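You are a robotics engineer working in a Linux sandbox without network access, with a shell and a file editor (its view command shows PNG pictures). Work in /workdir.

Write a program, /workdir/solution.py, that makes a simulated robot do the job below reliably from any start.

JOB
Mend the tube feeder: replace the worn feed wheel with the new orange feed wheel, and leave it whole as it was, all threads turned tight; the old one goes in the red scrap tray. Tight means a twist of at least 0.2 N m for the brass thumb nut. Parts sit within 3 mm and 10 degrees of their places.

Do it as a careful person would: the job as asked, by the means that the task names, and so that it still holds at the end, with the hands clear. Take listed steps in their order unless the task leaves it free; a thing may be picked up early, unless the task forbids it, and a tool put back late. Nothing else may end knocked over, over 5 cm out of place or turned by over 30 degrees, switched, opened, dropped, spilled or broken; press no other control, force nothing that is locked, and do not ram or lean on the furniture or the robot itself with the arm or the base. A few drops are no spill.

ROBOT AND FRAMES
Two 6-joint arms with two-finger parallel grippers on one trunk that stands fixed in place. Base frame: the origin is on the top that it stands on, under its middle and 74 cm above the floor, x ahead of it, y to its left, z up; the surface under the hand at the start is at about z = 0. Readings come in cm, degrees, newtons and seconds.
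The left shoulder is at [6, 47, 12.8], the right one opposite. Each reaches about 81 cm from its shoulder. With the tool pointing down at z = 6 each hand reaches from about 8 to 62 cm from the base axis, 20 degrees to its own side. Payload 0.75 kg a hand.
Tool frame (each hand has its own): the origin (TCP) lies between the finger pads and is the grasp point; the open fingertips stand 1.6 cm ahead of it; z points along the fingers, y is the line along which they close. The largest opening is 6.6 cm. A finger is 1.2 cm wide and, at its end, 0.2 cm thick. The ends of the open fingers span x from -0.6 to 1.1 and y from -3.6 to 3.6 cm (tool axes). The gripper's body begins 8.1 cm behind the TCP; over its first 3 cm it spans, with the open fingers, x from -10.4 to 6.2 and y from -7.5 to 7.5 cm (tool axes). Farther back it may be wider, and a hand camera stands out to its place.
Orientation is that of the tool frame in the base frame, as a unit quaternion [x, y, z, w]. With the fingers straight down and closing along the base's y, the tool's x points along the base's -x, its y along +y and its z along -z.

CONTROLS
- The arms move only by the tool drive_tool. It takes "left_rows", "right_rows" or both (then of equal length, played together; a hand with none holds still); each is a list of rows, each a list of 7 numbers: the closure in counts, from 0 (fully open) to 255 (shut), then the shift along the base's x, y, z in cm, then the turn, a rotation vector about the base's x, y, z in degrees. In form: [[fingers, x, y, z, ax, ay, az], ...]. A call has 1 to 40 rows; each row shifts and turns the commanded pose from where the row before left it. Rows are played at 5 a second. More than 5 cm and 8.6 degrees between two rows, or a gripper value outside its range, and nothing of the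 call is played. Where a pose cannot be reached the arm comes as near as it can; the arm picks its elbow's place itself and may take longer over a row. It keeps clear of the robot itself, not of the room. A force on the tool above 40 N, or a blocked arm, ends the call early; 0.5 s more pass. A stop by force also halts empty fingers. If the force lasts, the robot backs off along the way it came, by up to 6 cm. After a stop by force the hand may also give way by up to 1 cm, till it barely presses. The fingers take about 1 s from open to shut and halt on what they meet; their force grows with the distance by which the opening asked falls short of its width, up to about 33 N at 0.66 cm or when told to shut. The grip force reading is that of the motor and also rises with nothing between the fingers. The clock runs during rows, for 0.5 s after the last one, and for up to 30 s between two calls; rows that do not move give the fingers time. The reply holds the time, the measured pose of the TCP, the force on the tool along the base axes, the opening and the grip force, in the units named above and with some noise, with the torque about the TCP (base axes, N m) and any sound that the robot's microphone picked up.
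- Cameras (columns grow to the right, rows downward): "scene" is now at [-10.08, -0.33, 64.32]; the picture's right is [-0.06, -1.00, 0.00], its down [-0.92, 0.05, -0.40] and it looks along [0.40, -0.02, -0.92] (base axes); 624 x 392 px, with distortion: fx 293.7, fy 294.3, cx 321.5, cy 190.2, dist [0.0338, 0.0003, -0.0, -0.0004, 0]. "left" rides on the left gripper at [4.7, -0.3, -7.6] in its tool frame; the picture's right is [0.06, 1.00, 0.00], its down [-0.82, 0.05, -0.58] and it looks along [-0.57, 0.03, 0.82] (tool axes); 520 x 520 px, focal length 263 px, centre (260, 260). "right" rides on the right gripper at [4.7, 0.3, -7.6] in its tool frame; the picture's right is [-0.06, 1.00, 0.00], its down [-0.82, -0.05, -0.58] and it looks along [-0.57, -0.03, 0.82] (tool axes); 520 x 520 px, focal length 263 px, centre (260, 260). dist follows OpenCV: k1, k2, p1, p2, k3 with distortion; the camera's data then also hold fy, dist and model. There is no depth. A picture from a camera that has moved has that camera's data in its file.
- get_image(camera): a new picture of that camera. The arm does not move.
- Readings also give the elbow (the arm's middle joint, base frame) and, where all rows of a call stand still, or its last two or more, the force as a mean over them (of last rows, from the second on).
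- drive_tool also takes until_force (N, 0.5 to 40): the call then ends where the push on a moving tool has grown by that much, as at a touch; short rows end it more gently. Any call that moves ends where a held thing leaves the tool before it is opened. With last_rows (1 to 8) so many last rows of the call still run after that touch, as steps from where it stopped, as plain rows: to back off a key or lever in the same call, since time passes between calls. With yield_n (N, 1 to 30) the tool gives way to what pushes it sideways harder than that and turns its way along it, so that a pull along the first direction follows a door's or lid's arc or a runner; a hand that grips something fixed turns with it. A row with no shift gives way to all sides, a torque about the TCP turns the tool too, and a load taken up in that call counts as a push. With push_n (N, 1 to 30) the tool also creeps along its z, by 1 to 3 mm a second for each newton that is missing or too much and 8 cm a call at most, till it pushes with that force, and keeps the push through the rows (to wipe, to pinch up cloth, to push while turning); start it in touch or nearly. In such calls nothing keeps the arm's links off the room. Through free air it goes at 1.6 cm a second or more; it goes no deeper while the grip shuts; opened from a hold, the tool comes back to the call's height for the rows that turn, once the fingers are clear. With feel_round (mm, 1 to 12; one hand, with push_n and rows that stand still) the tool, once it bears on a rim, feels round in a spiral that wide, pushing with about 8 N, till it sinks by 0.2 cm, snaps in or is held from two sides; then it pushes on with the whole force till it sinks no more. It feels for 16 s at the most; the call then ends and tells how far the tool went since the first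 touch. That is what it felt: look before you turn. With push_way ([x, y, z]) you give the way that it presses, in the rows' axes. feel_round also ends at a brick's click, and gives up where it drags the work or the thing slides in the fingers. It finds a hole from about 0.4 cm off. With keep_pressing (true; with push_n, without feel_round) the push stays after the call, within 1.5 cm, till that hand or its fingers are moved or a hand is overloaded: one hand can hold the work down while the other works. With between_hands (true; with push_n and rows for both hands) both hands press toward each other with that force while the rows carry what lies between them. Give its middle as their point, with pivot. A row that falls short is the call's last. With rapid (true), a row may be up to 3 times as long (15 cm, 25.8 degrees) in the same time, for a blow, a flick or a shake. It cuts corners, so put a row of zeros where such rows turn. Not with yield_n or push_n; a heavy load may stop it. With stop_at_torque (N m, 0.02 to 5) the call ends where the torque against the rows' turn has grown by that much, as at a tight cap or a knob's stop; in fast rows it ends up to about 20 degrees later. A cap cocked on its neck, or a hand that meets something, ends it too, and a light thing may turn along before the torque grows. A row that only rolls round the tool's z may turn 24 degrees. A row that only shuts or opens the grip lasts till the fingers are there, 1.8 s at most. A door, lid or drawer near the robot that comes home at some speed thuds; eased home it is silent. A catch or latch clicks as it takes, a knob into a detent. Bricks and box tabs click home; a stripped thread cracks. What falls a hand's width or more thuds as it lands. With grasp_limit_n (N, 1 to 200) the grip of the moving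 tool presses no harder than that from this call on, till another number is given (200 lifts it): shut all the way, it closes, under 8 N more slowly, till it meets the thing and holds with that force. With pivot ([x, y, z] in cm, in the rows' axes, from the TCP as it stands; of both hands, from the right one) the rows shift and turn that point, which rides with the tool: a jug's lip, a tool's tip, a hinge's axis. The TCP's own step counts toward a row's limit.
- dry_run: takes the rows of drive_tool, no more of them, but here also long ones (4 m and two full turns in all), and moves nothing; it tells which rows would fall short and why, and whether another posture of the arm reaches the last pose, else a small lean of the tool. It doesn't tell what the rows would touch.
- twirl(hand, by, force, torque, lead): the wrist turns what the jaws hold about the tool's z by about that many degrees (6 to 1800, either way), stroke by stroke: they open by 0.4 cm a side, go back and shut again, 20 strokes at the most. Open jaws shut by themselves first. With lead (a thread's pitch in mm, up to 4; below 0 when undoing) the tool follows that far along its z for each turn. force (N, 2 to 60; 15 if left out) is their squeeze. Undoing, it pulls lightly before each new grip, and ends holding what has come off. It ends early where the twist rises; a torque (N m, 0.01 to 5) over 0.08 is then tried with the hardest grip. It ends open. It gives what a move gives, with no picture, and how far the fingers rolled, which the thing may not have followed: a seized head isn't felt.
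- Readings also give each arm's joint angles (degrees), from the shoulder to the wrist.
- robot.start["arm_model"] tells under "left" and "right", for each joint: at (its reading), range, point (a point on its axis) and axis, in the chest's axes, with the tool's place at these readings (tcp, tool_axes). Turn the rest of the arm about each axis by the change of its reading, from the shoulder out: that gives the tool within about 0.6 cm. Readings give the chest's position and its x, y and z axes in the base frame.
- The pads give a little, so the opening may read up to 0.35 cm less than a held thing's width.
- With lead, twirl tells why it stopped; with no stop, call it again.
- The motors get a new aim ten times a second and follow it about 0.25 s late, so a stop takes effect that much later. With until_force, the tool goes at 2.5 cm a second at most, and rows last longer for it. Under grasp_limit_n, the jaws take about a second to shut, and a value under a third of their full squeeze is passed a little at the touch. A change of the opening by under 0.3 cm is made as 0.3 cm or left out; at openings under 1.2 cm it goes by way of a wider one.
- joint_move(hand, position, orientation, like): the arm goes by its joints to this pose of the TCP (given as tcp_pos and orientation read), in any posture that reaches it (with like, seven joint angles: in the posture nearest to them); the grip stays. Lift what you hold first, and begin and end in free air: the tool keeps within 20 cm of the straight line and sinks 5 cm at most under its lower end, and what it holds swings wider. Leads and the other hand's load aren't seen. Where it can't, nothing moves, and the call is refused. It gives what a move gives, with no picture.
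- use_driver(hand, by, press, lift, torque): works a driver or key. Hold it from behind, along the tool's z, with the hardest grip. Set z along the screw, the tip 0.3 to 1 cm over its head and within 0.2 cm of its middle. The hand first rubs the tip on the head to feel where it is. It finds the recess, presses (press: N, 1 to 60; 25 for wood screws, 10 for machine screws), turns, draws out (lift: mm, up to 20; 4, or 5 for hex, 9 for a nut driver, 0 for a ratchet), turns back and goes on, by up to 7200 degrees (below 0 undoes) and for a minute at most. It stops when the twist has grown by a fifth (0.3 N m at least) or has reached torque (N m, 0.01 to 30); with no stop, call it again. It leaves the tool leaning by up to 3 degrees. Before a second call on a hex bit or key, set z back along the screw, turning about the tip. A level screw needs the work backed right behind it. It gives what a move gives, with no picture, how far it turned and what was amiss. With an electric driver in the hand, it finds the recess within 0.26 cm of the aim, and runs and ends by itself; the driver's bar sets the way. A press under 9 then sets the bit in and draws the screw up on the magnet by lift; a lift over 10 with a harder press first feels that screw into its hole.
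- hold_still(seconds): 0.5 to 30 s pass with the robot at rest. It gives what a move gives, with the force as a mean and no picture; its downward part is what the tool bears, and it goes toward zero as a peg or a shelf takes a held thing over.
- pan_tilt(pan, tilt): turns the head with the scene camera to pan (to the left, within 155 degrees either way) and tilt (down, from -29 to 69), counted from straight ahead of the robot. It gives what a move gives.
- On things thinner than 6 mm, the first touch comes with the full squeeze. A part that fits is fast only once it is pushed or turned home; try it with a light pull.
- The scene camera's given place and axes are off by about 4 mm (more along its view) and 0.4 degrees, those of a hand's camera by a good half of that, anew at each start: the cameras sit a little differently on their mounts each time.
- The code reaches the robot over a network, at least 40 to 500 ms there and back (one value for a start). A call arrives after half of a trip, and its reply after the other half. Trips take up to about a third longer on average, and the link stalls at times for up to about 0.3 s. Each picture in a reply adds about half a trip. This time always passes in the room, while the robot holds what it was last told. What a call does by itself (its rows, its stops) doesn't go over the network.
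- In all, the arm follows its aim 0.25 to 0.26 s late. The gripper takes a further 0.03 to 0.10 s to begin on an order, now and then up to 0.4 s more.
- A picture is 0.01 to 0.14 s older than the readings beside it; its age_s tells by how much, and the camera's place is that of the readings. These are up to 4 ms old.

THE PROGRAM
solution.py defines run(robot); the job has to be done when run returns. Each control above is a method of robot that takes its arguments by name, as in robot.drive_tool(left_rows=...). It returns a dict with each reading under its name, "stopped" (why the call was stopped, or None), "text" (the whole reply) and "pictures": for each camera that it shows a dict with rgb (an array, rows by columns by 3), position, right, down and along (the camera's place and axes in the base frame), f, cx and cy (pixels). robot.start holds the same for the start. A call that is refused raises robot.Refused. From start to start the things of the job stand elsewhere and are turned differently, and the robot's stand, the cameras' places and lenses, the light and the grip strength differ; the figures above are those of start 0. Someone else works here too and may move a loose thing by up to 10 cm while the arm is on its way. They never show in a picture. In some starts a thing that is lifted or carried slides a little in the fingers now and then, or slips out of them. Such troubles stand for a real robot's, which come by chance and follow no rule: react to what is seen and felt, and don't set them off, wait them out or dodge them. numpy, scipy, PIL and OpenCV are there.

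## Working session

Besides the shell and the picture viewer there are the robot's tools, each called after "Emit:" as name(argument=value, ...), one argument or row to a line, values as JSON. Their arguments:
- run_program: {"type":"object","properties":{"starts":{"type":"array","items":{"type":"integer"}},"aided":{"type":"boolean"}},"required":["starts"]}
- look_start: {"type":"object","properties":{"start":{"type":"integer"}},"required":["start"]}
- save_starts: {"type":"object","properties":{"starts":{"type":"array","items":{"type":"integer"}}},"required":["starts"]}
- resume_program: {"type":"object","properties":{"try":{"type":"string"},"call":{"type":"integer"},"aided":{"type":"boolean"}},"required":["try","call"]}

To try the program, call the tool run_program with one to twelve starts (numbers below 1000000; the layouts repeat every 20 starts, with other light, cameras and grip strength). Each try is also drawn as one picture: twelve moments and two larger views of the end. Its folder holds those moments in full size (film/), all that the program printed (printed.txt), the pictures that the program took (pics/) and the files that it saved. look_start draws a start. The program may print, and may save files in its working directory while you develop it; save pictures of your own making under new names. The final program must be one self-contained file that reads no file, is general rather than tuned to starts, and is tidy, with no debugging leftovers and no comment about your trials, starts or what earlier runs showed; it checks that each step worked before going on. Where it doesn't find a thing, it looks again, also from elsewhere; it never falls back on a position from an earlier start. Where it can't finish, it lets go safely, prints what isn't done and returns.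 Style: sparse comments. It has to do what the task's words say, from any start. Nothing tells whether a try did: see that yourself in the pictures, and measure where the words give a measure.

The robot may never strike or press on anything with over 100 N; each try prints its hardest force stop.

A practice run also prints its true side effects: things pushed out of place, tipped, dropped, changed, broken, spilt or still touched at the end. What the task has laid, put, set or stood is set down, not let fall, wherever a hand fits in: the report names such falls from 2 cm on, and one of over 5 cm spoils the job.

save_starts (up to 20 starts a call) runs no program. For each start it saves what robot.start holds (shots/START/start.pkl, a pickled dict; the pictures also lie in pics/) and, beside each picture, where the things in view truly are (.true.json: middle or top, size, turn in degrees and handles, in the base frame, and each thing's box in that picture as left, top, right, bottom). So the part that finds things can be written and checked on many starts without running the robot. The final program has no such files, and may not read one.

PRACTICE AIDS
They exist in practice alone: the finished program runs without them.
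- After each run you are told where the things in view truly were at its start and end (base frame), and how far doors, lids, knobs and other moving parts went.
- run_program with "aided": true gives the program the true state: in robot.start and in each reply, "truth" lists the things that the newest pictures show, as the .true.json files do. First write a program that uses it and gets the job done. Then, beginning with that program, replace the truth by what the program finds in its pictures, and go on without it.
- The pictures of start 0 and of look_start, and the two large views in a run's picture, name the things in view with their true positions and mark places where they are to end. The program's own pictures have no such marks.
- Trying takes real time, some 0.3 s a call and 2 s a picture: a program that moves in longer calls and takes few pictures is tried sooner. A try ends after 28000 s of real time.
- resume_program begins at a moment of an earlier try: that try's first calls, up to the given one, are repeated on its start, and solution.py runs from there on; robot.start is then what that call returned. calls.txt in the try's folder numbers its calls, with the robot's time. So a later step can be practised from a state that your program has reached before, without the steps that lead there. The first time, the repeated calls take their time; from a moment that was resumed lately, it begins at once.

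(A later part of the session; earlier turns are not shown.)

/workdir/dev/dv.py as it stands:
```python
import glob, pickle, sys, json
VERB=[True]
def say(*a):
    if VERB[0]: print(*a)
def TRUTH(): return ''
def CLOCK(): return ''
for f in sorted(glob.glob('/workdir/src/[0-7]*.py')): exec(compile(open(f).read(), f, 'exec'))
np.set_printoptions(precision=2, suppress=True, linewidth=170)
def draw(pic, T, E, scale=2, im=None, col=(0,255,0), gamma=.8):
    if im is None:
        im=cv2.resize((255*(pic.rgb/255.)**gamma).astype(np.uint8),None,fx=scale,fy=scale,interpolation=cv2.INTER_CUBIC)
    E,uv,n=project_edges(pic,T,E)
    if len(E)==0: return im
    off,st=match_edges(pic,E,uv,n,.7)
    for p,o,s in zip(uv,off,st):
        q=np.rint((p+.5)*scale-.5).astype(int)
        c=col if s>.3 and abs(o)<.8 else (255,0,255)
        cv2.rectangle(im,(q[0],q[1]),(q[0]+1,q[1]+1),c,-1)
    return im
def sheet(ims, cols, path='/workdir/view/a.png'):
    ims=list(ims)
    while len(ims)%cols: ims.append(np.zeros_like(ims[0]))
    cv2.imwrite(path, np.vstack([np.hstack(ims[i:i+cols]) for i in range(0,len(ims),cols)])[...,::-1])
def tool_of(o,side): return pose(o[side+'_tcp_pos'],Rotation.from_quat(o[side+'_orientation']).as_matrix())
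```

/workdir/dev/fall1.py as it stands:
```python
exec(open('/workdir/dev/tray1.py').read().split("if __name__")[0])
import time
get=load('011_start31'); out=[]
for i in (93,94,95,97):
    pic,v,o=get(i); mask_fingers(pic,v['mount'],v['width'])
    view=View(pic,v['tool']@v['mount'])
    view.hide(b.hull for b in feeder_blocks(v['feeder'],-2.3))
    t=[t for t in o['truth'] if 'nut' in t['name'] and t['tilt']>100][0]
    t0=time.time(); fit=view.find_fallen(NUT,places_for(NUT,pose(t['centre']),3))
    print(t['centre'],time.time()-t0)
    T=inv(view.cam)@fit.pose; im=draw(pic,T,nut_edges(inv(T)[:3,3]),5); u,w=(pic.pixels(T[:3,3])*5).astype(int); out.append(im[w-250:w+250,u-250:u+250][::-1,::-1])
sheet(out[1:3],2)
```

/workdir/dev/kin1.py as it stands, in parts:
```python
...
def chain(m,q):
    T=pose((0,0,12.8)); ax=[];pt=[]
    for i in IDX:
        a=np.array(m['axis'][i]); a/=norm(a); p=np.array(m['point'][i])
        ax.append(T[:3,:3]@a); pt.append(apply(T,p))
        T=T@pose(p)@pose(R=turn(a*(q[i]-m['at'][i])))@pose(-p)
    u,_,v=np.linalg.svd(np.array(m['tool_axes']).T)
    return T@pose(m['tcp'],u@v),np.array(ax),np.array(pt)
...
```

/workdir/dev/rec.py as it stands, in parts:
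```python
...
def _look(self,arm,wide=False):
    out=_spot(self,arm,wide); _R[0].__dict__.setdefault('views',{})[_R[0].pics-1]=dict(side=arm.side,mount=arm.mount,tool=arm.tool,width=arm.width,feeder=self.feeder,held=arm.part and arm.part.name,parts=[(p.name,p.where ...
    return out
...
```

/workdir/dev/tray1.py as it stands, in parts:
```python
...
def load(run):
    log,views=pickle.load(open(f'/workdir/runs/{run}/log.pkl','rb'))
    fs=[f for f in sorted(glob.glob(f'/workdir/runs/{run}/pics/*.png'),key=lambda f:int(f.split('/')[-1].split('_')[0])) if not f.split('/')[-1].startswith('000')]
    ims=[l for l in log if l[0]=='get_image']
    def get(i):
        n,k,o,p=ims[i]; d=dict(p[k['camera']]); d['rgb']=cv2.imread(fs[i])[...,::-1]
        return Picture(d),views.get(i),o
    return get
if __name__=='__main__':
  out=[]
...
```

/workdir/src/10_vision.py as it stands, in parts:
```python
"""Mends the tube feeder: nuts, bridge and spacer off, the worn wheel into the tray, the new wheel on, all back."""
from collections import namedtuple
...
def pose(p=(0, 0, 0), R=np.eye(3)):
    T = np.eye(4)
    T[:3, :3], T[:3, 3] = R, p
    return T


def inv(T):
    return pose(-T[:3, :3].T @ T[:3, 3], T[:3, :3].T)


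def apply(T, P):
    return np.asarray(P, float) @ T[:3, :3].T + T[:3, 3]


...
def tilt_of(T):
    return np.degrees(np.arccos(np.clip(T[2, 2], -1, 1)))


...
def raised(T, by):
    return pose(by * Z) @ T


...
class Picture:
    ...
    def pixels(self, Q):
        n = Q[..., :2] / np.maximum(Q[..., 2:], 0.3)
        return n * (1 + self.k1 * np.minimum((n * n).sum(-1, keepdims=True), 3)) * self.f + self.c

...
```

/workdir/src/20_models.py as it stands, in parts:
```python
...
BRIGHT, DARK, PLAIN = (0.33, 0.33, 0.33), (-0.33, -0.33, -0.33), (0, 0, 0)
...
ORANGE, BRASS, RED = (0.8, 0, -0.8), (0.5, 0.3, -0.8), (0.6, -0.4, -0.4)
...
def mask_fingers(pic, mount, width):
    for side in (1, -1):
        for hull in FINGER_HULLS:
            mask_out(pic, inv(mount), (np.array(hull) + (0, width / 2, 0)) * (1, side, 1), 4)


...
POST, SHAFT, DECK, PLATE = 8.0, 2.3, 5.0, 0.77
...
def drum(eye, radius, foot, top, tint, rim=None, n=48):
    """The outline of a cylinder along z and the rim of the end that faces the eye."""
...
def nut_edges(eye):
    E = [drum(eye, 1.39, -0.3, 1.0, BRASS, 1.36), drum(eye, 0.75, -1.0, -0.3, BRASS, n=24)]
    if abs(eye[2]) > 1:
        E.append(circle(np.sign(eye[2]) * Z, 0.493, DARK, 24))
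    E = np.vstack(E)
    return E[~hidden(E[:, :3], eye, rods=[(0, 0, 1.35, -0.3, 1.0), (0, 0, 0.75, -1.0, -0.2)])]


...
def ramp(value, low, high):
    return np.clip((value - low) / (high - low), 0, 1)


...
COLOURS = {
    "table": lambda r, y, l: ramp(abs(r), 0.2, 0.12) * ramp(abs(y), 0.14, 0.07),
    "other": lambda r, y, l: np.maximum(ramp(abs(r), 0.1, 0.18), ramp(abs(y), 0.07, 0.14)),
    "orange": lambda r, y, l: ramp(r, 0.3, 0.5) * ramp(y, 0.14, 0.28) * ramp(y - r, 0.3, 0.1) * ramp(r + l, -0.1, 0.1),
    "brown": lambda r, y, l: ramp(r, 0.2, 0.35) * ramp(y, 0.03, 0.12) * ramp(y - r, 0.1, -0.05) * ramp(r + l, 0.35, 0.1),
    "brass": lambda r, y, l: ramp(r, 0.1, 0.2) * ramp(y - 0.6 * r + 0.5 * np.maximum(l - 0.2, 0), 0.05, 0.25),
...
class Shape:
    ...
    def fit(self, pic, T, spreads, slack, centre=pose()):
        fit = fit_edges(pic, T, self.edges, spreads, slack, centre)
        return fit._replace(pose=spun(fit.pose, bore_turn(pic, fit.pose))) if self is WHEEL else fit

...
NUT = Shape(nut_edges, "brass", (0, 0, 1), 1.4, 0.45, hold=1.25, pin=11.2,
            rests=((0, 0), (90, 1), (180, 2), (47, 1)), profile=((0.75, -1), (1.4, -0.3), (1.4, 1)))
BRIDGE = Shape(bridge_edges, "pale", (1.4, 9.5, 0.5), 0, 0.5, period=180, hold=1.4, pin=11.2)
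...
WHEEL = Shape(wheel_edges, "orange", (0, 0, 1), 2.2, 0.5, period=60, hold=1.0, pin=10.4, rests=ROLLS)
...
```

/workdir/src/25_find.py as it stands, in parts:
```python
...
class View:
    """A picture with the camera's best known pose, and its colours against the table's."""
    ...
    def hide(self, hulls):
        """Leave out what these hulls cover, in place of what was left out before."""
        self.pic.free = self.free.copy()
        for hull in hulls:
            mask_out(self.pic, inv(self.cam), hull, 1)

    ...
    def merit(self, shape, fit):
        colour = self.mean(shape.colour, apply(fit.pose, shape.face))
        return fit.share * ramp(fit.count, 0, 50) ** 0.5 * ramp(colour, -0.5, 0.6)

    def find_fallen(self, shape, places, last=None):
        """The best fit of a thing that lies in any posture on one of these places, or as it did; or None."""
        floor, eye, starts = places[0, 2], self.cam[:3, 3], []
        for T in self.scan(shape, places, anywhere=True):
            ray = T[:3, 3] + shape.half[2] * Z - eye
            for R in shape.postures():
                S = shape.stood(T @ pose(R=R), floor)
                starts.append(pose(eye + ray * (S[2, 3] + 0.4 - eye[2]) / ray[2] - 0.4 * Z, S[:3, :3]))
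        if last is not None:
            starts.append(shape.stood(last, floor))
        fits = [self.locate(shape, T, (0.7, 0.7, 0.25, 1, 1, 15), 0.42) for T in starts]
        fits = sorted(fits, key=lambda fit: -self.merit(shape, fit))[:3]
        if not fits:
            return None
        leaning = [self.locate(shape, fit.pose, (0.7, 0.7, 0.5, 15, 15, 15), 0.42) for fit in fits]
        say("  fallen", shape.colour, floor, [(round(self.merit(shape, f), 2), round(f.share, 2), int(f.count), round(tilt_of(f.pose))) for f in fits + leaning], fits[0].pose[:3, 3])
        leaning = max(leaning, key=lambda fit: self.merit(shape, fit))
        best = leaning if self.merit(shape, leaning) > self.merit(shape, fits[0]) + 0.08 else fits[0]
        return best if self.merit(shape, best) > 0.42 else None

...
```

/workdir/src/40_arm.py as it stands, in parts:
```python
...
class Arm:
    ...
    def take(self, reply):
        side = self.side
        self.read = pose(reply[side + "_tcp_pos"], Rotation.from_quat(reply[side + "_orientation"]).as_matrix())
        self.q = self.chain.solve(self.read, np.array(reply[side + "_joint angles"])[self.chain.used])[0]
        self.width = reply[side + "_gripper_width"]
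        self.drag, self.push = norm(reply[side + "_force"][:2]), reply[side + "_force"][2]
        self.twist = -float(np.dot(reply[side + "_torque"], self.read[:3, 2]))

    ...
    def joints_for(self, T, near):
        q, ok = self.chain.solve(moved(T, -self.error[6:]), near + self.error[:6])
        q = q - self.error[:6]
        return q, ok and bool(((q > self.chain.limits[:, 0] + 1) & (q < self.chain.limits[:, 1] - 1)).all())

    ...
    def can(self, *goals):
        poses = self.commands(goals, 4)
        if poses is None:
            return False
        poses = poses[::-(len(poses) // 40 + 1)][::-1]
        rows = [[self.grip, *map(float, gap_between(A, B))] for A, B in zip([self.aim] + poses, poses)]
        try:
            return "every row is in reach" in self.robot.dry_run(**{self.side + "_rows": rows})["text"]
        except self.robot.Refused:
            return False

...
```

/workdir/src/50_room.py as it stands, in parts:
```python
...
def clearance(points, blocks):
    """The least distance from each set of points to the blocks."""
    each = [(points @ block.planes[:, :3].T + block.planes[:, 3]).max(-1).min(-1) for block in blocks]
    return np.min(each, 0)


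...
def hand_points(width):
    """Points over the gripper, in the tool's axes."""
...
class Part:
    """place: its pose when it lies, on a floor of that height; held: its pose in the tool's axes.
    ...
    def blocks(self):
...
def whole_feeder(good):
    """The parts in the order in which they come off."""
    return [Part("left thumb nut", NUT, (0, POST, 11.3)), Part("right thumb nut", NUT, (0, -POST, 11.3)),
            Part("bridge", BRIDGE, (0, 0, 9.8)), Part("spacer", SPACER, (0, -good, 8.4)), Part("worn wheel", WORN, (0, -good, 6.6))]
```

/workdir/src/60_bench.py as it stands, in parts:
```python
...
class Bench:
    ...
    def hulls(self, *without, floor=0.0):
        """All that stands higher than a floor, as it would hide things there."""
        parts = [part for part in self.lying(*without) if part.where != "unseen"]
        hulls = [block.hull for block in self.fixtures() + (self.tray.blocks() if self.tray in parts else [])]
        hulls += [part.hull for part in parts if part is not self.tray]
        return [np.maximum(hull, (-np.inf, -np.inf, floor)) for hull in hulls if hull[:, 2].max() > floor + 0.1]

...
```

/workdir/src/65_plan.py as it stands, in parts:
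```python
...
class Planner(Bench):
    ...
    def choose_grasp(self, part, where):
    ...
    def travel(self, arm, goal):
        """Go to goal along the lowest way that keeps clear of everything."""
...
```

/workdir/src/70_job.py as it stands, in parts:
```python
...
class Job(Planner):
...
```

View /workdir/view/a.png

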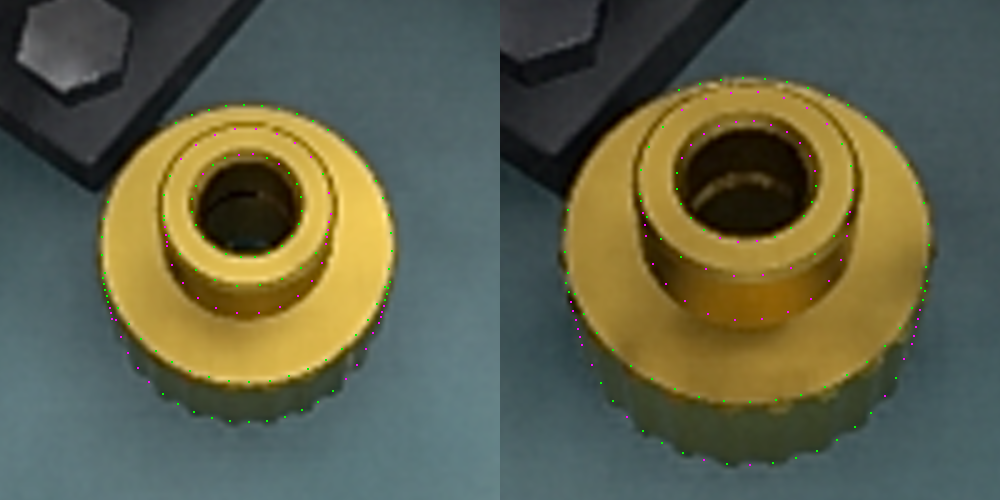

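```bash
cd /workdir; python3 - <<'EOF'
def sub(path, a, b):
    s=open(path).read(); assert s.count(a)==1,(path,a,s.count(a))
    open(path,'w').write(s.replace(a,b))
m='src/20_models.py'
sub(m,'drum(eye, 0.75, -1.0, -0.3, BRASS, n=24)]','drum(eye, 0.78, -1.0, -0.3, BRASS if eye[2] > -0.3 else PLAIN, n=24)]')
sub(m,'(0, 0, 0.75, -1.0, -0.2)','(0, 0, 0.77, -1.0, -0.2)')
sub(m,'profile=((0.75, -1)','profile=((0.78, -1)')
sub(m,'(47, 1)','(48, 1)')
f='src/25_find.py'
sub(f,'return fit.share * ramp(fit.count, 0, 50) ** 0.5 * ramp(colour, -0.5, 0.6)','return fit.share * (min(fit.count, 120) / 80) ** 0.3 * ramp(colour, -0.5, 0.6)')
sub(f,'[(round(self.merit(shape, f), 2), round(f.share, 2), int(f.count), round(tilt_of(f.pose))) for f in fits + leaning]',"' '.join('%.2f/%.2f/%d/%d' % (self.merit(shape, f), f.share, f.count, tilt_of(f.pose)) for f in fits + leaning)")
EOF
python3 dev/fall1.py; ./build.sh dev/rec.py dev/t_drop.py
```

```text
  fallen brass 0.0 0.79/0.72/108/179 0.50/0.56/55/0 0.32/0.39/42/47 0.81/0.74/109/178 0.50/0.57/51/11 0.34/0.41/42/52 [18.67 -5.97  1.02]
[19.3, -6.6, 1.0] 0.3284890651702881
  fallen brass 0.0 0.78/0.72/105/179 0.44/0.51/48/0 0.27/0.35/35/48 0.82/0.75/108/178 0.52/0.59/51/14 0.29/0.36/37/49 [18.67 -5.96  0.98]
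[19.3, -6.6, 1.0] 0.5679316520690918
  fallen brass 0.0 0.67/0.64/91/179 0.33/0.41/38/0 0.27/0.35/32/48 0.65/0.63/90/178 0.50/0.58/48/19 0.32/0.40/37/46 [18.67 -5.96  0.98]
[19.3, -6.6, 1.0] 1.076892614364624
  fallen brass 0.0 0.79/0.72/107/179 0.47/0.53/53/0 0.30/0.37/39/48 0.80/0.73/109/178 0.47/0.54/50/11 0.32/0.39/42/48 [18.7  -5.96  1.01]
[19.3, -6.6, 1.0] 0.8602650165557861
```

Emit:
run_program(
  starts=[22,23,24,25,26,28],
  aided=true,
)

```text
start 22: the program ran to its end; ended at 554 s after 308 calls; force stops 0; side effects: none; picture: runs/015_start22/film.png
truly, at the start (base frame, cm): orange feed wheel middle [10.1, 21.9, 1.0], turned 2.0 degrees; orange feed wheel middle [13.0, -2.3, 6.6], turned -90.0 degrees; bearing bridge middle [13.0, 0.0, 9.8], turned -90.0 degrees; brass thumb nut middle [13.0, 8.0, 11.3], turned -90.0 degrees; brass thumb nut middle [13.0, -8.0, 11.3], turned -90.0 degrees; worn feed wheel middle [13.0, 2.3, 6.6], turned -90.0 degrees; scrap top [15.0, -27.0, 0.4], turned -90.0 degrees; leaflet middle [46.8, -11.6, 13.3], turned -103.0 degrees; red scrap tray middle [15.0, -27.0, 1.5], turned -90.0 degrees
truly, at the end (base frame, cm): orange feed wheel middle [10.1, 21.9, 1.0], turned 2.0 degrees; orange feed wheel middle [13.0, -2.3, 6.6], turned -90.0 degrees; bearing bridge middle [13.0, 0.0, 9.8], turned -90.0 degrees; brass thumb nut middle [25.2, 28.1, 1.0], turned 76.0 degrees; brass thumb nut middle [27.7, -16.3, 1.4], turned -1.0 degrees; worn feed wheel middle [13.0, 2.3, 6.6], turned -90.0 degrees; scrap top [15.0, -27.0, 0.4], turned -90.0 degrees; red scrap tray middle [15.0, -27.0, 1.5], turned -90.0 degrees; leaflet middle [46.8, -11.6, 13.3], turned -103.0 degrees
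Trying the left thumb nut again: test drop
Trying the left thumb nut again: test drop
Trying the right thumb nut again: test drop
Trying the right thumb nut again: test drop
Trying the right thumb nut again: the right arm finds no clear way
Trying the right thumb nut again: the right arm finds no clear way
Trying the right thumb nut again: the right arm finds no clear way
Trying the right thumb nut again: the right arm finds no clear way
Trying the right thumb nut again: the right arm finds no clear way
Trying the right thumb nut again: the right arm finds no clear way
Trying the right thumb nut again: the right arm finds no clear way
Trying the right thumb nut again: the right arm finds no clear way
Trying the right thumb nut again: the right arm finds no clear way
Trying the right thumb nut again: the right arm finds no clear way
Trying the right thumb nut again: the right arm finds no clear way
HOPELESS the right thumb nut didn't get to its place
The feeder is mended.

start 23: the program ran to its end; ended at 1037 s after 693 calls; force stops 0; side effects: none; picture: runs/015_start23/film.png
truly, at the start (base frame, cm): orange feed wheel middle [36.3, 23.2, 1.0], turned 163.0 degrees; orange feed wheel middle [23.0, 2.7, 6.6], turned -90.0 degrees; bearing bridge middle [23.0, 5.0, 9.8], turned -90.0 degrees; brass thumb nut middle [23.0, 13.0, 11.3], turned -90.0 degrees; brass thumb nut middle [23.0, -3.0, 11.3], turned -90.0 degrees; worn feed wheel middle [23.0, 7.3, 6.6], turned -90.0 degrees; scrap top [25.0, -22.0, 0.4], turned -90.0 degrees; red scrap tray middle [25.0, -22.0, 1.5], turned -90.0 degrees; leaflet middle [55.1, -5.3, 13.3], turned -69.0 degrees
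truly, at the end (base frame, cm): orange feed wheel middle [23.0, 7.3, 6.6], turned 90.0 degrees; orange feed wheel middle [23.0, 2.7, 6.6], turned -90.0 degrees; bearing bridge middle [23.0, 5.0, 9.8], turned -90.0 degrees; brass thumb nut middle [23.0, 13.0, 11.3], turned 62.0 degrees; brass thumb nut middle [23.0, -3.0, 11.3], turned 63.0 degrees; worn feed wheel middle [25.1, -21.9, 1.4], turned -128.0 degrees; scrap top [25.0, -22.0, 0.4], turned -90.0 degrees; red scrap tray middle [25.0, -22.0, 1.5], turned -90.0 degrees
Trying the bridge again: test drop
Trying the worn wheel again: test drop
The feeder is mended.

start 24: the program ran to its end; ended at 422 s after 263 calls; force stops 0; side effects: none; picture: runs/015_start24/film.png
truly, at the start (base frame, cm): orange feed wheel middle [12.6, 0.5, 1.0], turned -32.0 degrees; orange feed wheel middle [23.0, 2.7, 6.6], turned -90.0 degrees; bearing bridge middle [23.0, 5.0, 9.8], turned -90.0 degrees; brass thumb nut middle [23.0, 13.0, 11.3], turned -90.0 degrees; brass thumb nut middle [23.0, -3.0, 11.3], turned -90.0 degrees; worn feed wheel middle [23.0, 7.3, 6.6], turned -90.0 degrees; scrap top [25.0, -22.0, 0.4], turned -90.0 degrees; leaflet middle [49.8, 13.2, 13.3], turned -106.0 degrees; red scrap tray middle [25.0, -22.0, 1.5], turned -90.0 degrees
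truly, at the end (base frame, cm): orange feed wheel middle [12.6, 0.5, 1.0], turned -32.0 degrees; orange feed wheel middle [23.0, 2.7, 6.6], turned -90.0 degrees; bearing bridge middle [23.0, 5.0, 9.8], turned -90.0 degrees; brass thumb nut middle [22.1, 23.4, 1.0], turned 7.0 degrees; brass thumb nut middle [12.4, -19.7, 1.2], turned -128.0 degrees; worn feed wheel middle [23.0, 7.3, 6.6], turned -90.0 degrees; scrap top [25.0, -22.0, 0.4], turned -90.0 degrees; red scrap tray middle [25.0, -22.0, 1.5], turned -90.0 degrees; leaflet middle [49.8, 13.2, 13.3], turned -106.0 degrees
Trying the right thumb nut again: test drop
Trying the right thumb nut again: test drop
Trying the right thumb nut again: the right thumb nut isn't where it was seen
Trying the right thumb nut again: the right arm finds no clear way
Trying the right thumb nut again: the right arm finds no clear way
Trying the right thumb nut again: the right arm finds no clear way
Trying the right thumb nut again: the right arm finds no clear way
Trying the right thumb nut again: the right arm finds no clear way
Trying the right thumb nut again: the right arm finds no clear way
Trying the right thumb nut again: the right arm finds no clear way
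Trying the right thumb nut again: the right arm finds no clear way
Trying the right thumb nut again: the right arm finds no clear way
Trying the right thumb nut again: the right arm finds no clear way
HOPELESS the right thumb nut didn't get to its place
The feeder is mended.

start 25: the program ran to its end; ended at 415 s after 233 calls; force stops 0; side effects: none; picture: runs/015_start25/film.png
truly, at the start (base frame, cm): orange feed wheel middle [16.9, 3.9, 1.0], turned 175.0 degrees; orange feed wheel middle [28.0, -7.3, 6.6], turned -90.0 degrees; bearing bridge middle [28.0, -5.0, 9.8], turned -90.0 degrees; brass thumb nut middle [28.0, 3.0, 11.3], turned -90.0 degrees; brass thumb nut middle [28.0, -13.0, 11.3], turned -90.0 degrees; worn feed wheel middle [28.0, -2.7, 6.6], turned -90.0 degrees; scrap top [30.0, -32.0, 0.4], turned -90.0 degrees; red scrap tray middle [30.0, -32.0, 1.5], turned -90.0 degrees; leaflet middle [54.8, -18.7, 13.3], turned -91.0 degrees
truly, at the end (base frame, cm): orange feed wheel middle [16.9, 3.9, 1.0], turned 175.0 degrees; orange feed wheel middle [28.0, -7.3, 6.6], turned -90.0 degrees; bearing bridge middle [28.0, -5.0, 9.8], turned -90.0 degrees; brass thumb nut middle [28.1, 13.7, 1.0], turned 9.0 degrees; brass thumb nut middle [1.9, -20.4, 1.4], turned -136.0 degrees; worn feed wheel middle [28.0, -2.7, 6.6], turned -90.0 degrees; scrap top [30.0, -32.0, 0.4], turned -90.0 degrees; red scrap tray middle [30.0, -32.0, 1.5], turned -90.0 degrees
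Trying the right thumb nut again: test drop
Trying the right thumb nut again: the right thumb nut isn't where it was seen
Trying the right thumb nut again: the right arm finds no clear way
Trying the right thumb nut again: the right arm finds no clear way
Trying the right thumb nut again: the right arm finds no clear way
Trying the right thumb nut again: the right arm finds no clear way
Trying the right thumb nut again: the right arm finds no clear way
Trying the right thumb nut again: the right arm finds no clear way
Trying the right thumb nut again: the right arm finds no clear way
Trying the right thumb nut again: the right arm finds no clear way
Trying the right thumb nut again: the right arm finds no clear way
Trying the right thumb nut again: the right arm finds no clear way
Trying the right thumb nut again: the right arm finds no clear way
HOPELESS the right thumb nut didn't get to its place
Trying the bridge again: the right arm finds no clear way
Trying the bridge again: the right arm finds no clear way
Trying the bridge again: the right arm finds no clear way
Trying the bridge again: the right arm finds no clear way
Trying the bridge again: the right arm finds no clear way
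Trying the bridge again: the right arm finds no clear way
Trying the bridge again: the right arm finds no clear way
Trying the bridge again: the right arm finds no clear way
Trying the bridge again: the right arm finds no clear way
Trying the bridge again: the right arm finds no clear way
Trying the bridge again: the right arm finds no clear way
Trying the bridge again: the right arm finds no clear way
Trying the bridge again: the right arm finds no clear way
HOPELESS the bridge didn't get to its place
The feeder is mended.

start 26: the program ran to its end; ended at 692 s after 444 calls; force stops 0; side effects: none; picture: runs/015_start26/film.png
truly, at the start (base frame, cm): orange feed wheel middle [3.7, 30.9, 1.0], turned -66.0 degrees; orange feed wheel middle [13.0, 7.7, 6.6], turned -90.0 degrees; bearing bridge middle [13.0, 10.0, 9.8], turned -90.0 degrees; brass thumb nut middle [13.0, 18.0, 11.3], turned -90.0 degrees; brass thumb nut middle [13.0, 2.0, 11.3], turned -90.0 degrees; worn feed wheel middle [13.0, 12.3, 6.6], turned -90.0 degrees; scrap top [15.0, -17.0, 0.4], turned -90.0 degrees; leaflet middle [34.9, 13.4, 13.3], turned -84.0 degrees
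truly, at the end (base frame, cm): orange feed wheel middle [13.0, 12.3, 6.6], turned -91.0 degrees; black spacer middle [20.3, 25.6, 0.8], turned -87.0 degrees; orange feed wheel middle [13.0, 7.7, 6.6], turned -90.0 degrees; black spacer middle [13.0, 7.7, 8.4], turned -90.0 degrees; bearing bridge middle [2.3, 23.6, 0.5], turned -165.0 degrees; brass thumb nut middle [2.4, 18.0, 1.0], turned -26.0 degrees; brass thumb nut middle [19.4, -1.1, 1.0], turned 47.0 degrees; worn feed wheel middle [15.0, -17.0, 1.4], turned -75.0 degrees; scrap top [15.0, -17.0, 0.4], turned -90.0 degrees; leaflet middle [34.9, 13.4, 13.3], turned -84.0 degrees; red scrap tray middle [15.0, -17.0, 1.5], turned -90.0 degrees
Trying the right thumb nut again: test drop
Trying the worn wheel again: test drop
Trying the worn wheel again: test drop
Trying the spacer again: test drop
Trying the spacer again: the spacer isn't as it was seen
Trying the spacer again: test drop
Trying the spacer again: no hand gets at the spacer
Trying the spacer again: no hand gets at the spacer
Trying the spacer again: no hand gets at the spacer
Trying the spacer again: no hand gets at the spacer
Trying the spacer again: no hand gets at the spacer
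Trying the spacer again: no hand gets at the spacer
Trying the spacer again: no hand gets at the spacer
Trying the spacer again: no hand gets at the spacer
Trying the spacer again: no hand gets at the spacer
Trying the spacer again: no hand gets at the spacer
HOPELESS the spacer didn't get to its place
The feeder is mended.

start 28: the program ran to its end; ended at 446 s after 289 calls; force stops 0; side effects: none; picture: runs/015_start28/film.png
truly, at the start (base frame, cm): orange feed wheel middle [14.3, 23.4, 1.0], turned -117.0 degrees; orange feed wheel middle [18.0, 2.7, 6.6], turned -90.0 degrees; bearing bridge middle [18.0, 5.0, 9.8], turned -90.0 degrees; brass thumb nut middle [18.0, 13.0, 11.3], turned -90.0 degrees; brass thumb nut middle [18.0, -3.0, 11.3], turned -90.0 degrees; worn feed wheel middle [18.0, 7.3, 6.6], turned -90.0 degrees; scrap top [20.0, -22.0, 0.4], turned -90.0 degrees; leaflet middle [49.0, -6.1, 13.3], turned -95.0 degrees; red scrap tray middle [20.0, -22.0, 1.5], turned -90.0 degrees
truly, at the end (base frame, cm): orange feed wheel middle [14.3, 23.4, 1.0], turned -117.0 degrees; black spacer middle [18.3, 24.7, 1.0], turned -125.0 degrees; orange feed wheel middle [18.0, 2.7, 6.6], turned -90.0 degrees; black spacer middle [18.0, 2.7, 8.4], turned -90.0 degrees; bearing bridge middle [30.1, 18.1, 0.5], turned -75.0 degrees; brass thumb nut middle [6.3, 16.3, 1.0], turned -31.0 degrees; brass thumb nut middle [29.9, -9.8, 1.0], turned -28.0 degrees; worn feed wheel middle [18.0, 7.3, 6.6], turned -90.0 degrees; scrap top [20.0, -22.0, 0.4], turned -90.0 degrees; red scrap tray middle [20.0, -22.0, 1.5], turned -90.0 degrees; leaflet middle [49.0, -6.1, 13.3], turned -95.0 degrees
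Trying the spacer again: test drop
Trying the spacer again: the fingers missed the spacer
Trying the spacer again: the spacer isn't as it was seen
Trying the spacer again: no hand gets at the spacer
Trying the spacer again: no hand gets at the spacer
Trying the spacer again: no hand gets at the spacer
Trying the spacer again: no hand gets at the spacer
Trying the spacer again: no hand gets at the spacer
Trying the spacer again: no hand gets at the spacer
Trying the spacer again: no hand gets at the spacer
Trying the spacer again: no hand gets at the spacer
Trying the spacer again: no hand gets at the spacer
Trying the spacer again: no hand gets at the spacer
HOPELESS the spacer didn't get to its place
The feeder is mended.
```

```bash
cd /workdir; cat > dev/lg.sh <<'EOF'
#!/bin/bash
# lg.sh RUN from-pattern-count lines : compact log after the first DROP
grep -v "pull\|  find\|stock\|lower\|look \|on pin\|undo\|do up\|travel\|TEXT\|\] held\|\] bare\|\] spot" /workdir/runs/$1/log.txt | awk -v n=${2:-1} '/DROP|left the tool/{c++} c>=n' | sed -E 's/ [OBNSWT]\[.*//; s/np.float64//g; s/ robot [0-9]+s real.*//' | cut -c1-${4:-150} | head -${3:-25}
EOF
chmod +x dev/lg.sh; echo 22; dev/lg.sh 015_start22 4 22; echo 28;  dev/lg.sh 015_start28 1 44
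```

```text
22
[233 p39] DROP right thumb nut at [ 22.69 -17.12   6.16] feeder [12.84  0.34]
[234 p39] TROUBLE test drop
[234 p39] ==== bring right thumb nut hand -> table
[239 p41]   fallen brass 0.0 0.88/0.84/93/47 0.85/0.82/91/0 0.84/0.81/90/47 1.03/0.95/104/29 0.98/0.91/102/15 1.00/0.93/102/31 [ 21.85 -15.58   1.25]
[239 p41] search right thumb nut [ 21.67 -15.44   1.05]
[244 p42]   fallen brass 0.0 0.76/0.70/106/179 0.40/0.46/50/0 0.36/0.42/45/48 0.76/0.70/106/177 0.59/0.62/68/1 0.37/0.44/47/49 [ 21.69 -15.43   0.88]
[244 p42] note right thumb nut astray 0.0 [ 21.69 -15.43   0.88] 70 180
[245 p42] grasp right thumb nut right 41.5 yaw 30 lean 140 tool lean 40
[249 p43]   fallen brass 0.0 0.95/0.84/120/179 0.95/0.84/120/179 0.66/0.69/69/0 0.96/0.85/123/179 0.96/0.85/122/179 0.82/0.81/82/0 [ 21.66 -15.44   1.
[249 p43] note right thumb nut astray 0.0 [ 21.66 -15.44   1.05] 70 180
[253 p44]   fallen brass 0.0 0.92/0.82/117/179 0.92/0.82/116/179 0.63/0.66/66/0 0.93/0.83/117/179 0.92/0.82/117/179 0.80/0.80/80/1 [ 21.64 -15.44   1.
[253 p44] note right thumb nut astray 0.0 [ 21.64 -15.44   1.  ] 70 180
[255 p45]   fallen brass 0.0 0.86/0.78/111/179 0.86/0.78/110/179 0.50/0.55/56/0 0.88/0.79/112/178 0.89/0.80/113/177 0.73/0.75/73/3 [ 21.68 -15.47   0.
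[255 p45] note right thumb nut astray 0.0 [ 21.68 -15.47   0.98] 70 180
[260 p46] lay spot right thumb nut 22.8 [ 28.   -16.     1.39] tilt 90 yaw 89 lean 51
[273 p49]   fallen brass 0.0 0.68/0.64/96/90 0.67/0.64/96/90 0.67/0.63/95/89 0.68/0.64/96/90 0.68/0.64/96/90 0.68/0.64/96/90 [ 27.86 -15.92   1.43]
[273 p49] note right thumb nut astray 0.0 [ 27.86 -15.92   1.43] 88 90
[273 p49] ==== bring right thumb nut astray -> table
[277 p50] grasp right thumb nut right 15.8 yaw 88 lean 50 tool lean 40
[278 p50] TROUBLE the right arm finds no clear way
[278 p50] ==== bring right thumb nut astray -> table
[280 p51] grasp right thumb nut right 15.8 yaw 88 lean 50 tool lean 40
28
[230 p36] DROP spacer at [22.04 21.98 14.32] feeder [17.89  4.81]
[231 p36] TROUBLE test drop
[231 p36] ==== bring spacer hand -> table
[236 p38]   fallen black 0.0 0.89/0.90/76/90 0.73/0.86/46/90 0.66/0.71/61/90 0.91/0.92/79/93 0.91/0.91/79/93 0.68/0.73/64/97 [17.9  24.57  1.03]
[236 p38]   fallen black 0.77 0.49/0.75/18/89 0.43/0.66/18/90 0.43/0.62/23/90 0.50/0.77/19/85 0.41/0.64/19/90 0.43/0.61/23/93 [15.83 15.36  1.76]
[236 p38]   fallen black 5.0 0.35/0.46/33/90 0.35/0.52/22/89 0.31/0.45/23/90 0.37/0.47/34/93 0.33/0.48/22/86 0.32/0.46/23/96 [17.32 14.18  6.  ]
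[236 p38] search spacer [17.9  24.57  1.03]
[241 p39]   fallen black 0.0 0.31/0.49/26/89 0.27/0.42/19/0 0.26/0.43/34/90 0.31/0.53/29/80 0.28/0.61/26/9 0.24/0.46/35/87 [ 21.13 -54.9    1.09]
[241 p39]   fallen black 0.77 0.17/0.27/15/90 0.15/0.24/16/90 0.13/0.21/16/89 0.18/0.29/16/90 0.16/0.25/16/91 0.13/0.21/16/89 [15.64 16.67  1.72]
[241 p39]   fallen black 5.0 0.16/0.26/25/89 0.15/0.26/25/90 0.13/0.20/19/90 0.17/0.29/28/88 0.27/0.63/62/105 0.14/0.21/20/93 [22.63  9.56  5.99]
[241 p39] search spacer [15.83 15.36  1.76]
[246 p40]   fallen black 0.0 0.20/0.33/32/89 0.15/0.35/35/90 0.13/0.21/21/90 0.25/0.35/35/89 0.15/0.36/35/90 0.22/0.30/29/87 [ 20.96 -54.56   0.98]
[246 p40]   fallen black 0.77 0.46/0.53/50/89 0.42/0.66/42/90 0.31/0.40/35/90 0.71/0.75/68/84 0.63/0.94/59/94 0.62/0.68/60/106 [13.92 16.07  1.76]
[246 p40]   fallen black 5.0 0.23/0.60/47/89 0.22/0.34/19/89 0.18/0.32/15/89 0.34/0.81/61/84 0.23/0.36/20/93 0.25/0.42/20/87 [13.61  5.5   6.06]
[246 p40] note spacer astray 0.77 [13.92 16.08  1.77] 0 85
[247 p40] grasp spacer left 39.3 yaw -90 lean 90 tool lean 21
[251 p41]   fallen black 0.77 0.69/0.74/65/88 0.67/0.86/58/90 0.42/0.58/27/85 0.72/0.76/67/88 0.71/0.87/59/91 0.43/0.59/27/85 [14.02 16.32  1.76]
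[251 p41] note spacer astray 0.77 [14.02 16.32  1.76] 0 89
[256 p42]   fallen black 0.77 0.47/0.63/29/89 0.46/0.62/29/88 0.43/0.67/18/90 0.47/0.63/29/88 0.47/0.63/29/88 0.21/0.70/18/91 [14.13 16.45  1.79]
[256 p42] note spacer astray 0.77 [14.13 16.45  1.79] 0 90
[261 p43]   fallen black 0.77 0.48/0.65/29/89 0.48/0.65/29/90 0.31/0.51/15/90 0.48/0.65/29/90 0.49/0.66/29/90 0.39/0.59/18/93 [14.2  16.68  1.78]
[261 p43] note spacer astray 0.77 [14.2  16.68  1.78] 2 90
[265 p43] TROUBLE the fingers missed the spacer
[265 p43] ==== bring spacer astray -> table
[270 p44] grasp spacer left 39.0 yaw -88 lean 90 tool lean 50
[274 p45]   fallen black 0.77 0.43/0.60/25/90 0.42/0.59/25/90 0.20/0.36/11/90 0.45/0.63/27/91 0.46/0.63/27/91 0.40/0.61/18/95 [14.23 17.04  1.7 ]
[274 p45] note spacer astray 0.77 [14.23 17.04  1.7 ] 2 90
[277 p46]   fallen black 0.77 0.47/0.66/26/90 0.47/0.65/26/90 0.25/0.43/13/89 0.47/0.65/26/90 0.47/0.65/26/90 0.62/0.91/59/86 [14.17 17.26  1.74]
[277 p46] note spacer astray 0.77 [14.15 15.25  1.75] 1 93
[277 p46] TROUBLE the spacer isn't as it was seen
[277 p46] ==== bring spacer astray -> table
[280 p47] TROUBLE no hand gets at the spacer
[280 p47] ==== bring spacer astray -> table
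[281 p48] TROUBLE no hand gets at the spacer
[281 p48] ==== bring spacer astray -> table
[282 p49] TROUBLE no hand gets at the spacer
[282 p49] ==== bring spacer astray -> table
[283 p50] TROUBLE no hand gets at the spacer
[283 p50] ==== bring spacer astray -> table
[284 p51] TROUBLE no hand gets at the spacer
[284 p51] ==== bring spacer astray -> table
[285 p52] TROUBLE no hand gets at the spacer
[285 p52] ==== bring spacer astray -> table
[286 p53] TROUBLE no hand gets at the spacer
```

```bash
cd /workdir; cat > dev/rep.py <<'EOF'
# rebuild a Job from a recorded view; rep(run,i) -> (job, arm, view)
exec(open('/workdir/dev/tray1.py').read().split("if __name__")[0])
class Fake:
    class Refused(Exception): pass
    def __init__(s,st): s.start=st
    def dry_run(s,**k): return {'text':'every row is in reach'}
_L={}
def rep(run,i):
    get=_L.setdefault(run,load(run)); pic,v,o=get(i); k=i
    while v is None: k-=1; v=get(k)[1]
    j=Job(Fake(pickle.load(open(f'/workdir/shots/{int(run.split("start")[1])%20}/start.pkl','rb'))))
    j.feeder=v['feeder']; j.good=-SHAFT; j.parts=whole_feeder(j.good); j.parts.append(Part("new wheel",WHEEL,j.parts[-1].home)); j.leaflet=v.get('leaflet'); j.head=v.get('head',pose())
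    for p,(n,w,pl,h) in zip(j.parts+[j.tray],v['parts']): p.where,p.place,p.held,p.handled=w,pl,h,h is not None
    for a in j.arms: a.take(o); a.mount=v['mount']
    arm=[a for a in j.arms if a.side==v['side']][0]
    j.truth=o.get('truth')
    if k!=i: return j,None,View(pic,pic.given@j.head)
    mask_fingers(pic,v['mount'],v['width'])
    return j,arm,View(pic,v['tool']@v['mount'])
EOF
sed -i 's/feeder=self.feeder,held/feeder=self.feeder,leaflet=self.leaflet,head=self.head,held/' dev/rec.py
cat > dev/f2.py <<'EOF'
exec(open('/workdir/dev/rep.py').read())
out=[]
for run,i in (('015_start28',39),):
    j,arm,view=rep(run,i); part=j.parts[3]; view.hide(j.hulls(part))
    m=COLOURS['black'](*view.tones)
    u,v=view.pic.pixels(apply(inv(view.cam),(17.9,24.57,1))).astype(int); print(u,v,view.tones[:,v-8:v+9:4,u-8:u+9:8].reshape(3,-1))
    out+=[view.pic.rgb[::-1,::-1],np.dstack([m*255,m*255,view.pic.free*90]).astype(np.uint8)[::-1,::-1]]
sheet([cv2.resize(o,None,fx=.8,fy=.8) for o in out],2)
j,arm,view=rep('015_start22',49); part=j.parts[1]; part.where='astray'
for a in j.arms: a.q=a.joints_for(a.rest,a.q)[0]; a.aim=a.tool
arm,held=j.choose_grasp(part,'table'); goal=raised(part.place,4.5)@inv(held); arm.width=4.3
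print([ (round(float(clearance(apply(T,hand_points(4.3)),j.blocks())),1), arm.joints_for(T,arm.q)) for T in (goal,raised(goal,10),raised(goal,20))], arm.chain.limits.T)
try: j.travel(arm,goal)
except Exception as e: print(repr(e))
EOF
python3 dev/f2.py 2>&1 | cut -c1-600; python3 - <<'EOF'
import pickle
log,_=pickle.load(open('/workdir/runs/015_start22/log.pkl','rb'))
for n,k,o,p in log[274:279]:
    if n=='dry_run': print(o['text'][:300])
EOF
```

```text
Traceback (most recent call last):
  File "/workdir/dev/f2.py", line 4, in <module>
    j,arm,view=rep(run,i); part=j.parts[3]; view.hide(j.hulls(part))
               ~~~^^^^^^^
  File "<string>", line 14, in rep
  File "/workdir/src/40_arm.py", line 47, in take
    self.read = pose(reply[side + "_tcp_pos"], Rotation.from_quat(reply[side + "_orientation"]).as_matrix())
                     ~~~~~^^^^^^^^^^^^^^^^^^^
KeyError: 'left_tcp_pos'
every row is in reach
```

View /workdir/view/a.png

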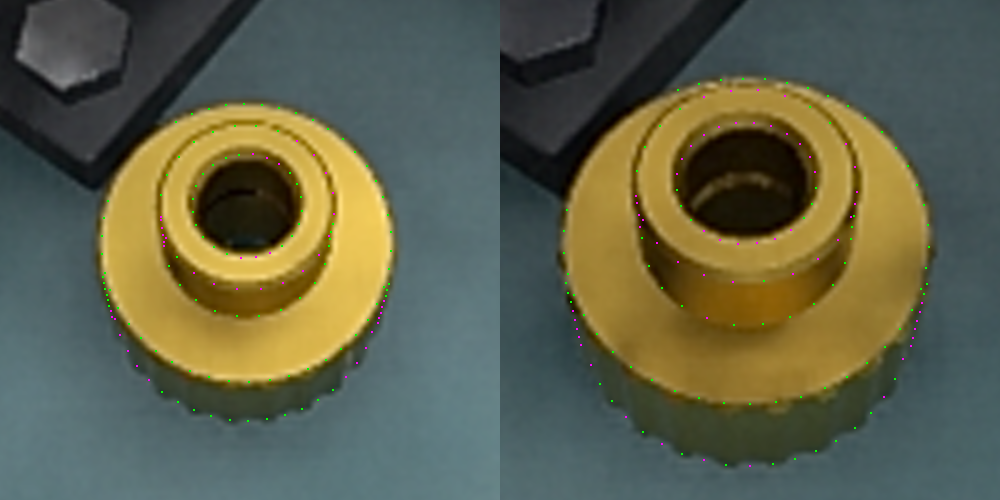

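```bash
cd /workdir; sed -i 's/for a in j.arms: a.take(o); a.mount/for a in j.arms: a.mount/' dev/rep.py; python3 dev/f2.py 2>&1 | cut -c1-700
```

```text
255 223 [[ 0.12  0.31  0.15  0.19  0.25  0.23  0.21  0.27  0.26  0.26  0.27  0.26  0.16  0.28  0.26]
 [-0.02  0.05  0.02 -0.   -0.   -0.    0.04  0.01  0.02  0.02  0.01  0.02  0.03  0.02  0.02]
 [-1.73 -2.32 -1.76 -1.72 -1.69 -1.07 -1.45 -0.63 -0.96 -1.15 -0.62 -0.82 -0.96 -0.7  -0.7 ]]
grasp right thumb nut right 15.5 yaw 90 lean 50 tool lean 41
[(1.9, (array([ 61.05,  38.33,  73.1 , -11.83, 107.56, -32.52]), True)), (9.3, (array([ 61.05,  33.06,  62.71, -13.45, 122.84, -36.3 ]), True)), (14.5, (array([ 61.05,  35.49,  39.23, -19.  , 143.1 , -44.3 ]), False))] [[-175. -104.    2. -175. -105. -175.]
 [ 175.   70.  178.  175.  126.  175.]]
Trouble('the right arm finds no clear way')
```

View /workdir/view/a.png

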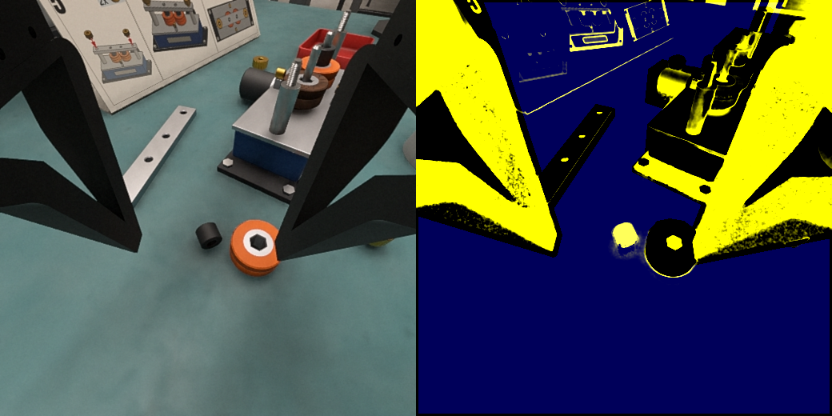

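```bash
cd /workdir; echo 24; dev/lg.sh 015_start24 2 30 125 | grep -v "====\|test drop" | head -16; echo 25;  dev/lg.sh 015_start25 1 30 125 | grep -v "====\|test drop" | head -12; echo 26; dev/lg.sh 015_start26 4 44 125 | grep -v "====\|test drop\|no hand\|fallen black 0.77\|fallen black 5"
```

```text
24
[188 p27] DROP right thumb nut at [ 12.02 -16.62   5.79] feeder [23.05  5.53]
[194 p29]   fallen brass 0.0 0.61/0.63/70/47 0.58/0.61/68/0 0.57/0.60/67/47 0.61/0.63/70/44 0.65/0.67/73/12 0.62/0.64/70/40 [
[194 p29] search right thumb nut [ 13.24 -19.13   1.27]
[199 p30]   fallen brass 0.0 0.30/0.37/39/0 0.28/0.33/47/90 0.26/0.45/57/48 0.33/0.39/43/3 0.29/0.34/48/97 0.35/0.51/66/54 [ 
[199 p30] search right thumb nut [ 11.94 -16.7    1.  ]
[204 p31]   fallen brass 0.0 0.36/0.42/46/0 0.33/0.39/47/48 0.29/0.35/43/48 0.36/0.43/45/1 0.68/0.67/84/55 0.67/0.66/83/55 [ 
[204 p31] note right thumb nut astray 0.0 [ 12.64 -19.16   0.78] 79 55
[206 p31] grasp right thumb nut right 10.9 yaw 79 lean 50 tool lean 5
[210 p32]   fallen brass 0.0 0.64/0.64/79/54 0.36/0.41/50/48 0.29/0.33/47/89 0.65/0.65/80/54 0.65/0.65/80/54 0.30/0.35/49/88 
[210 p32] note right thumb nut astray 0.0 [ 12.56 -19.37   1.16] 78 55
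[214 p33]   fallen brass 0.0 0.60/0.61/75/54 0.32/0.38/46/48 0.29/0.36/38/0 0.61/0.61/76/54 0.60/0.61/76/54 0.30/0.37/39/3 [ 
[214 p33] note right thumb nut astray 0.0 [ 12.51 -19.46   1.25] 79 55
[216 p34]   fallen brass 0.0 0.32/0.41/51/54 0.20/0.27/29/0 0.19/0.26/32/48 0.32/0.40/50/55 0.22/0.29/31/2 0.35/0.40/50/55 [ 
[216 p34]   fallen brass 0.0 0.32/0.41/51/54 0.20/0.27/29/0 0.19/0.26/32/48 0.32/0.40/50/55 0.22/0.29/31/2 0.35/0.40/50/55 [ 
[216 p34] TROUBLE the right thumb nut isn't where it was seen
[220 p36]   fallen brass 0.0 0.60/0.62/69/47 0.57/0.60/67/0 0.57/0.60/67/47 0.60/0.63/69/44 0.64/0.66/72/11 0.61/0.63/69/39 [
25
[178 p20] DROP right thumb nut at [ 26.12 -13.18  13.81] feeder [27.96 -4.62]
[184 p22]   fallen brass 0.0 0.73/0.67/104/179 0.65/0.66/73/0 0.62/0.63/79/89 0.75/0.69/106/176 0.65/0.66/74/1 0.65/0.65/81/8
[184 p22] search right thumb nut [ -4.91 -33.61   0.96]
[190 p23]   fallen brass 0.0 0.84/0.75/115/179 0.49/0.54/58/0 0.39/0.44/53/47 0.86/0.77/117/177 0.70/0.70/77/2 0.39/0.44/53/4
[190 p23] note right thumb nut astray 0.0 [ -5.39 -33.14   0.9 ] -166 180
[191 p23] grasp right thumb nut right 40.3 yaw 134 lean 140 tool lean 40
[195 p24]   fallen brass 0.0 0.93/0.83/118/179 0.93/0.83/118/179 0.67/0.70/70/0 0.95/0.84/119/177 0.95/0.84/119/177 0.77/0.78
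[195 p24] note right thumb nut astray 0.0 [ -5.41 -33.21   0.98] -166 180
[197 p25]   fallen brass 0.0 0.93/0.83/116/179 0.92/0.82/116/179 0.64/0.68/67/0 0.93/0.83/117/179 0.93/0.83/117/179 0.79/0.79
[197 p25] note right thumb nut astray 0.0 [ -5.41 -33.24   0.96] -166 180
[199 p26]   fallen brass 0.0 0.86/0.78/111/179 0.86/0.78/110/179 0.55/0.60/60/0 0.85/0.77/109/179 0.85/0.77/109/179 0.59/0.63
[199 p26] note right thumb nut astray 0.0 [ -5.35 -33.19   0.98] -166 180
26
[385 p74] DROP spacer at [20.11 25.65 12.06] feeder [12.79 10.16]
[391 p76]   fallen black 0.0 0.75/0.79/79/89 0.69/0.71/71/89 0.67/0.70/69/89 0.76/0.80/79/88 0.68/0.70/70/87 0.67/0.70/69/85 
[391 p76] search spacer [19.79 25.56  1.  ]
[396 p77]   fallen black 0.0 0.24/0.47/11/89 0.22/0.32/32/90 0.21/0.44/18/90 0.23/0.45/10/88 0.29/0.40/40/91 0.28/0.53/18/88 
[396 p77] note spacer astray 0.77 [16.16 21.9   1.8 ] -90 74
[397 p77] grasp spacer left 59.8 yaw -90 lean 90 tool lean 16
[401 p78] note spacer astray 0.77 [16.12 22.05  2.01] -90 64
[405 p79] note spacer astray 0.77 [16.09 22.37  1.97] -90 56
[407 p80] note spacer astray 0.77 [20.   25.96  0.94] -90 0
[407 p80] TROUBLE the spacer isn't as it was seen
[411 p81] grasp spacer left 1.7 yaw -80 lean 0 tool lean 0
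[415 p82] note spacer astray 0.77 [19.97 25.9   1.09] -90 0
[417 p83] note spacer astray 0.77 [19.98 25.9   1.06] -90 0
[419 p84] note spacer astray 0.77 [19.99 25.82  0.93] -90 0
[422 p84] DROP spacer at [20.04 25.87  5.75] feeder [12.79 10.16]
[428 p86]   fallen black 0.0 0.78/0.80/80/89 0.72/0.74/73/0 0.69/0.72/71/89 0.80/0.82/81/89 0.73/0.74/74/1 0.71/0.73/72/85 [1
[428 p86] search spacer [19.88 25.59  0.99]
[433 p87]   fallen black 0.0 0.13/0.30/22/90 0.08/0.14/10/0 0.07/0.15/11/90 0.12/0.35/26/90 0.10/0.17/13/3 0.23/0.47/39/91 [ 
[433 p87] note spacer astray 0.77 [16.37 21.1   1.68] 0 83
```

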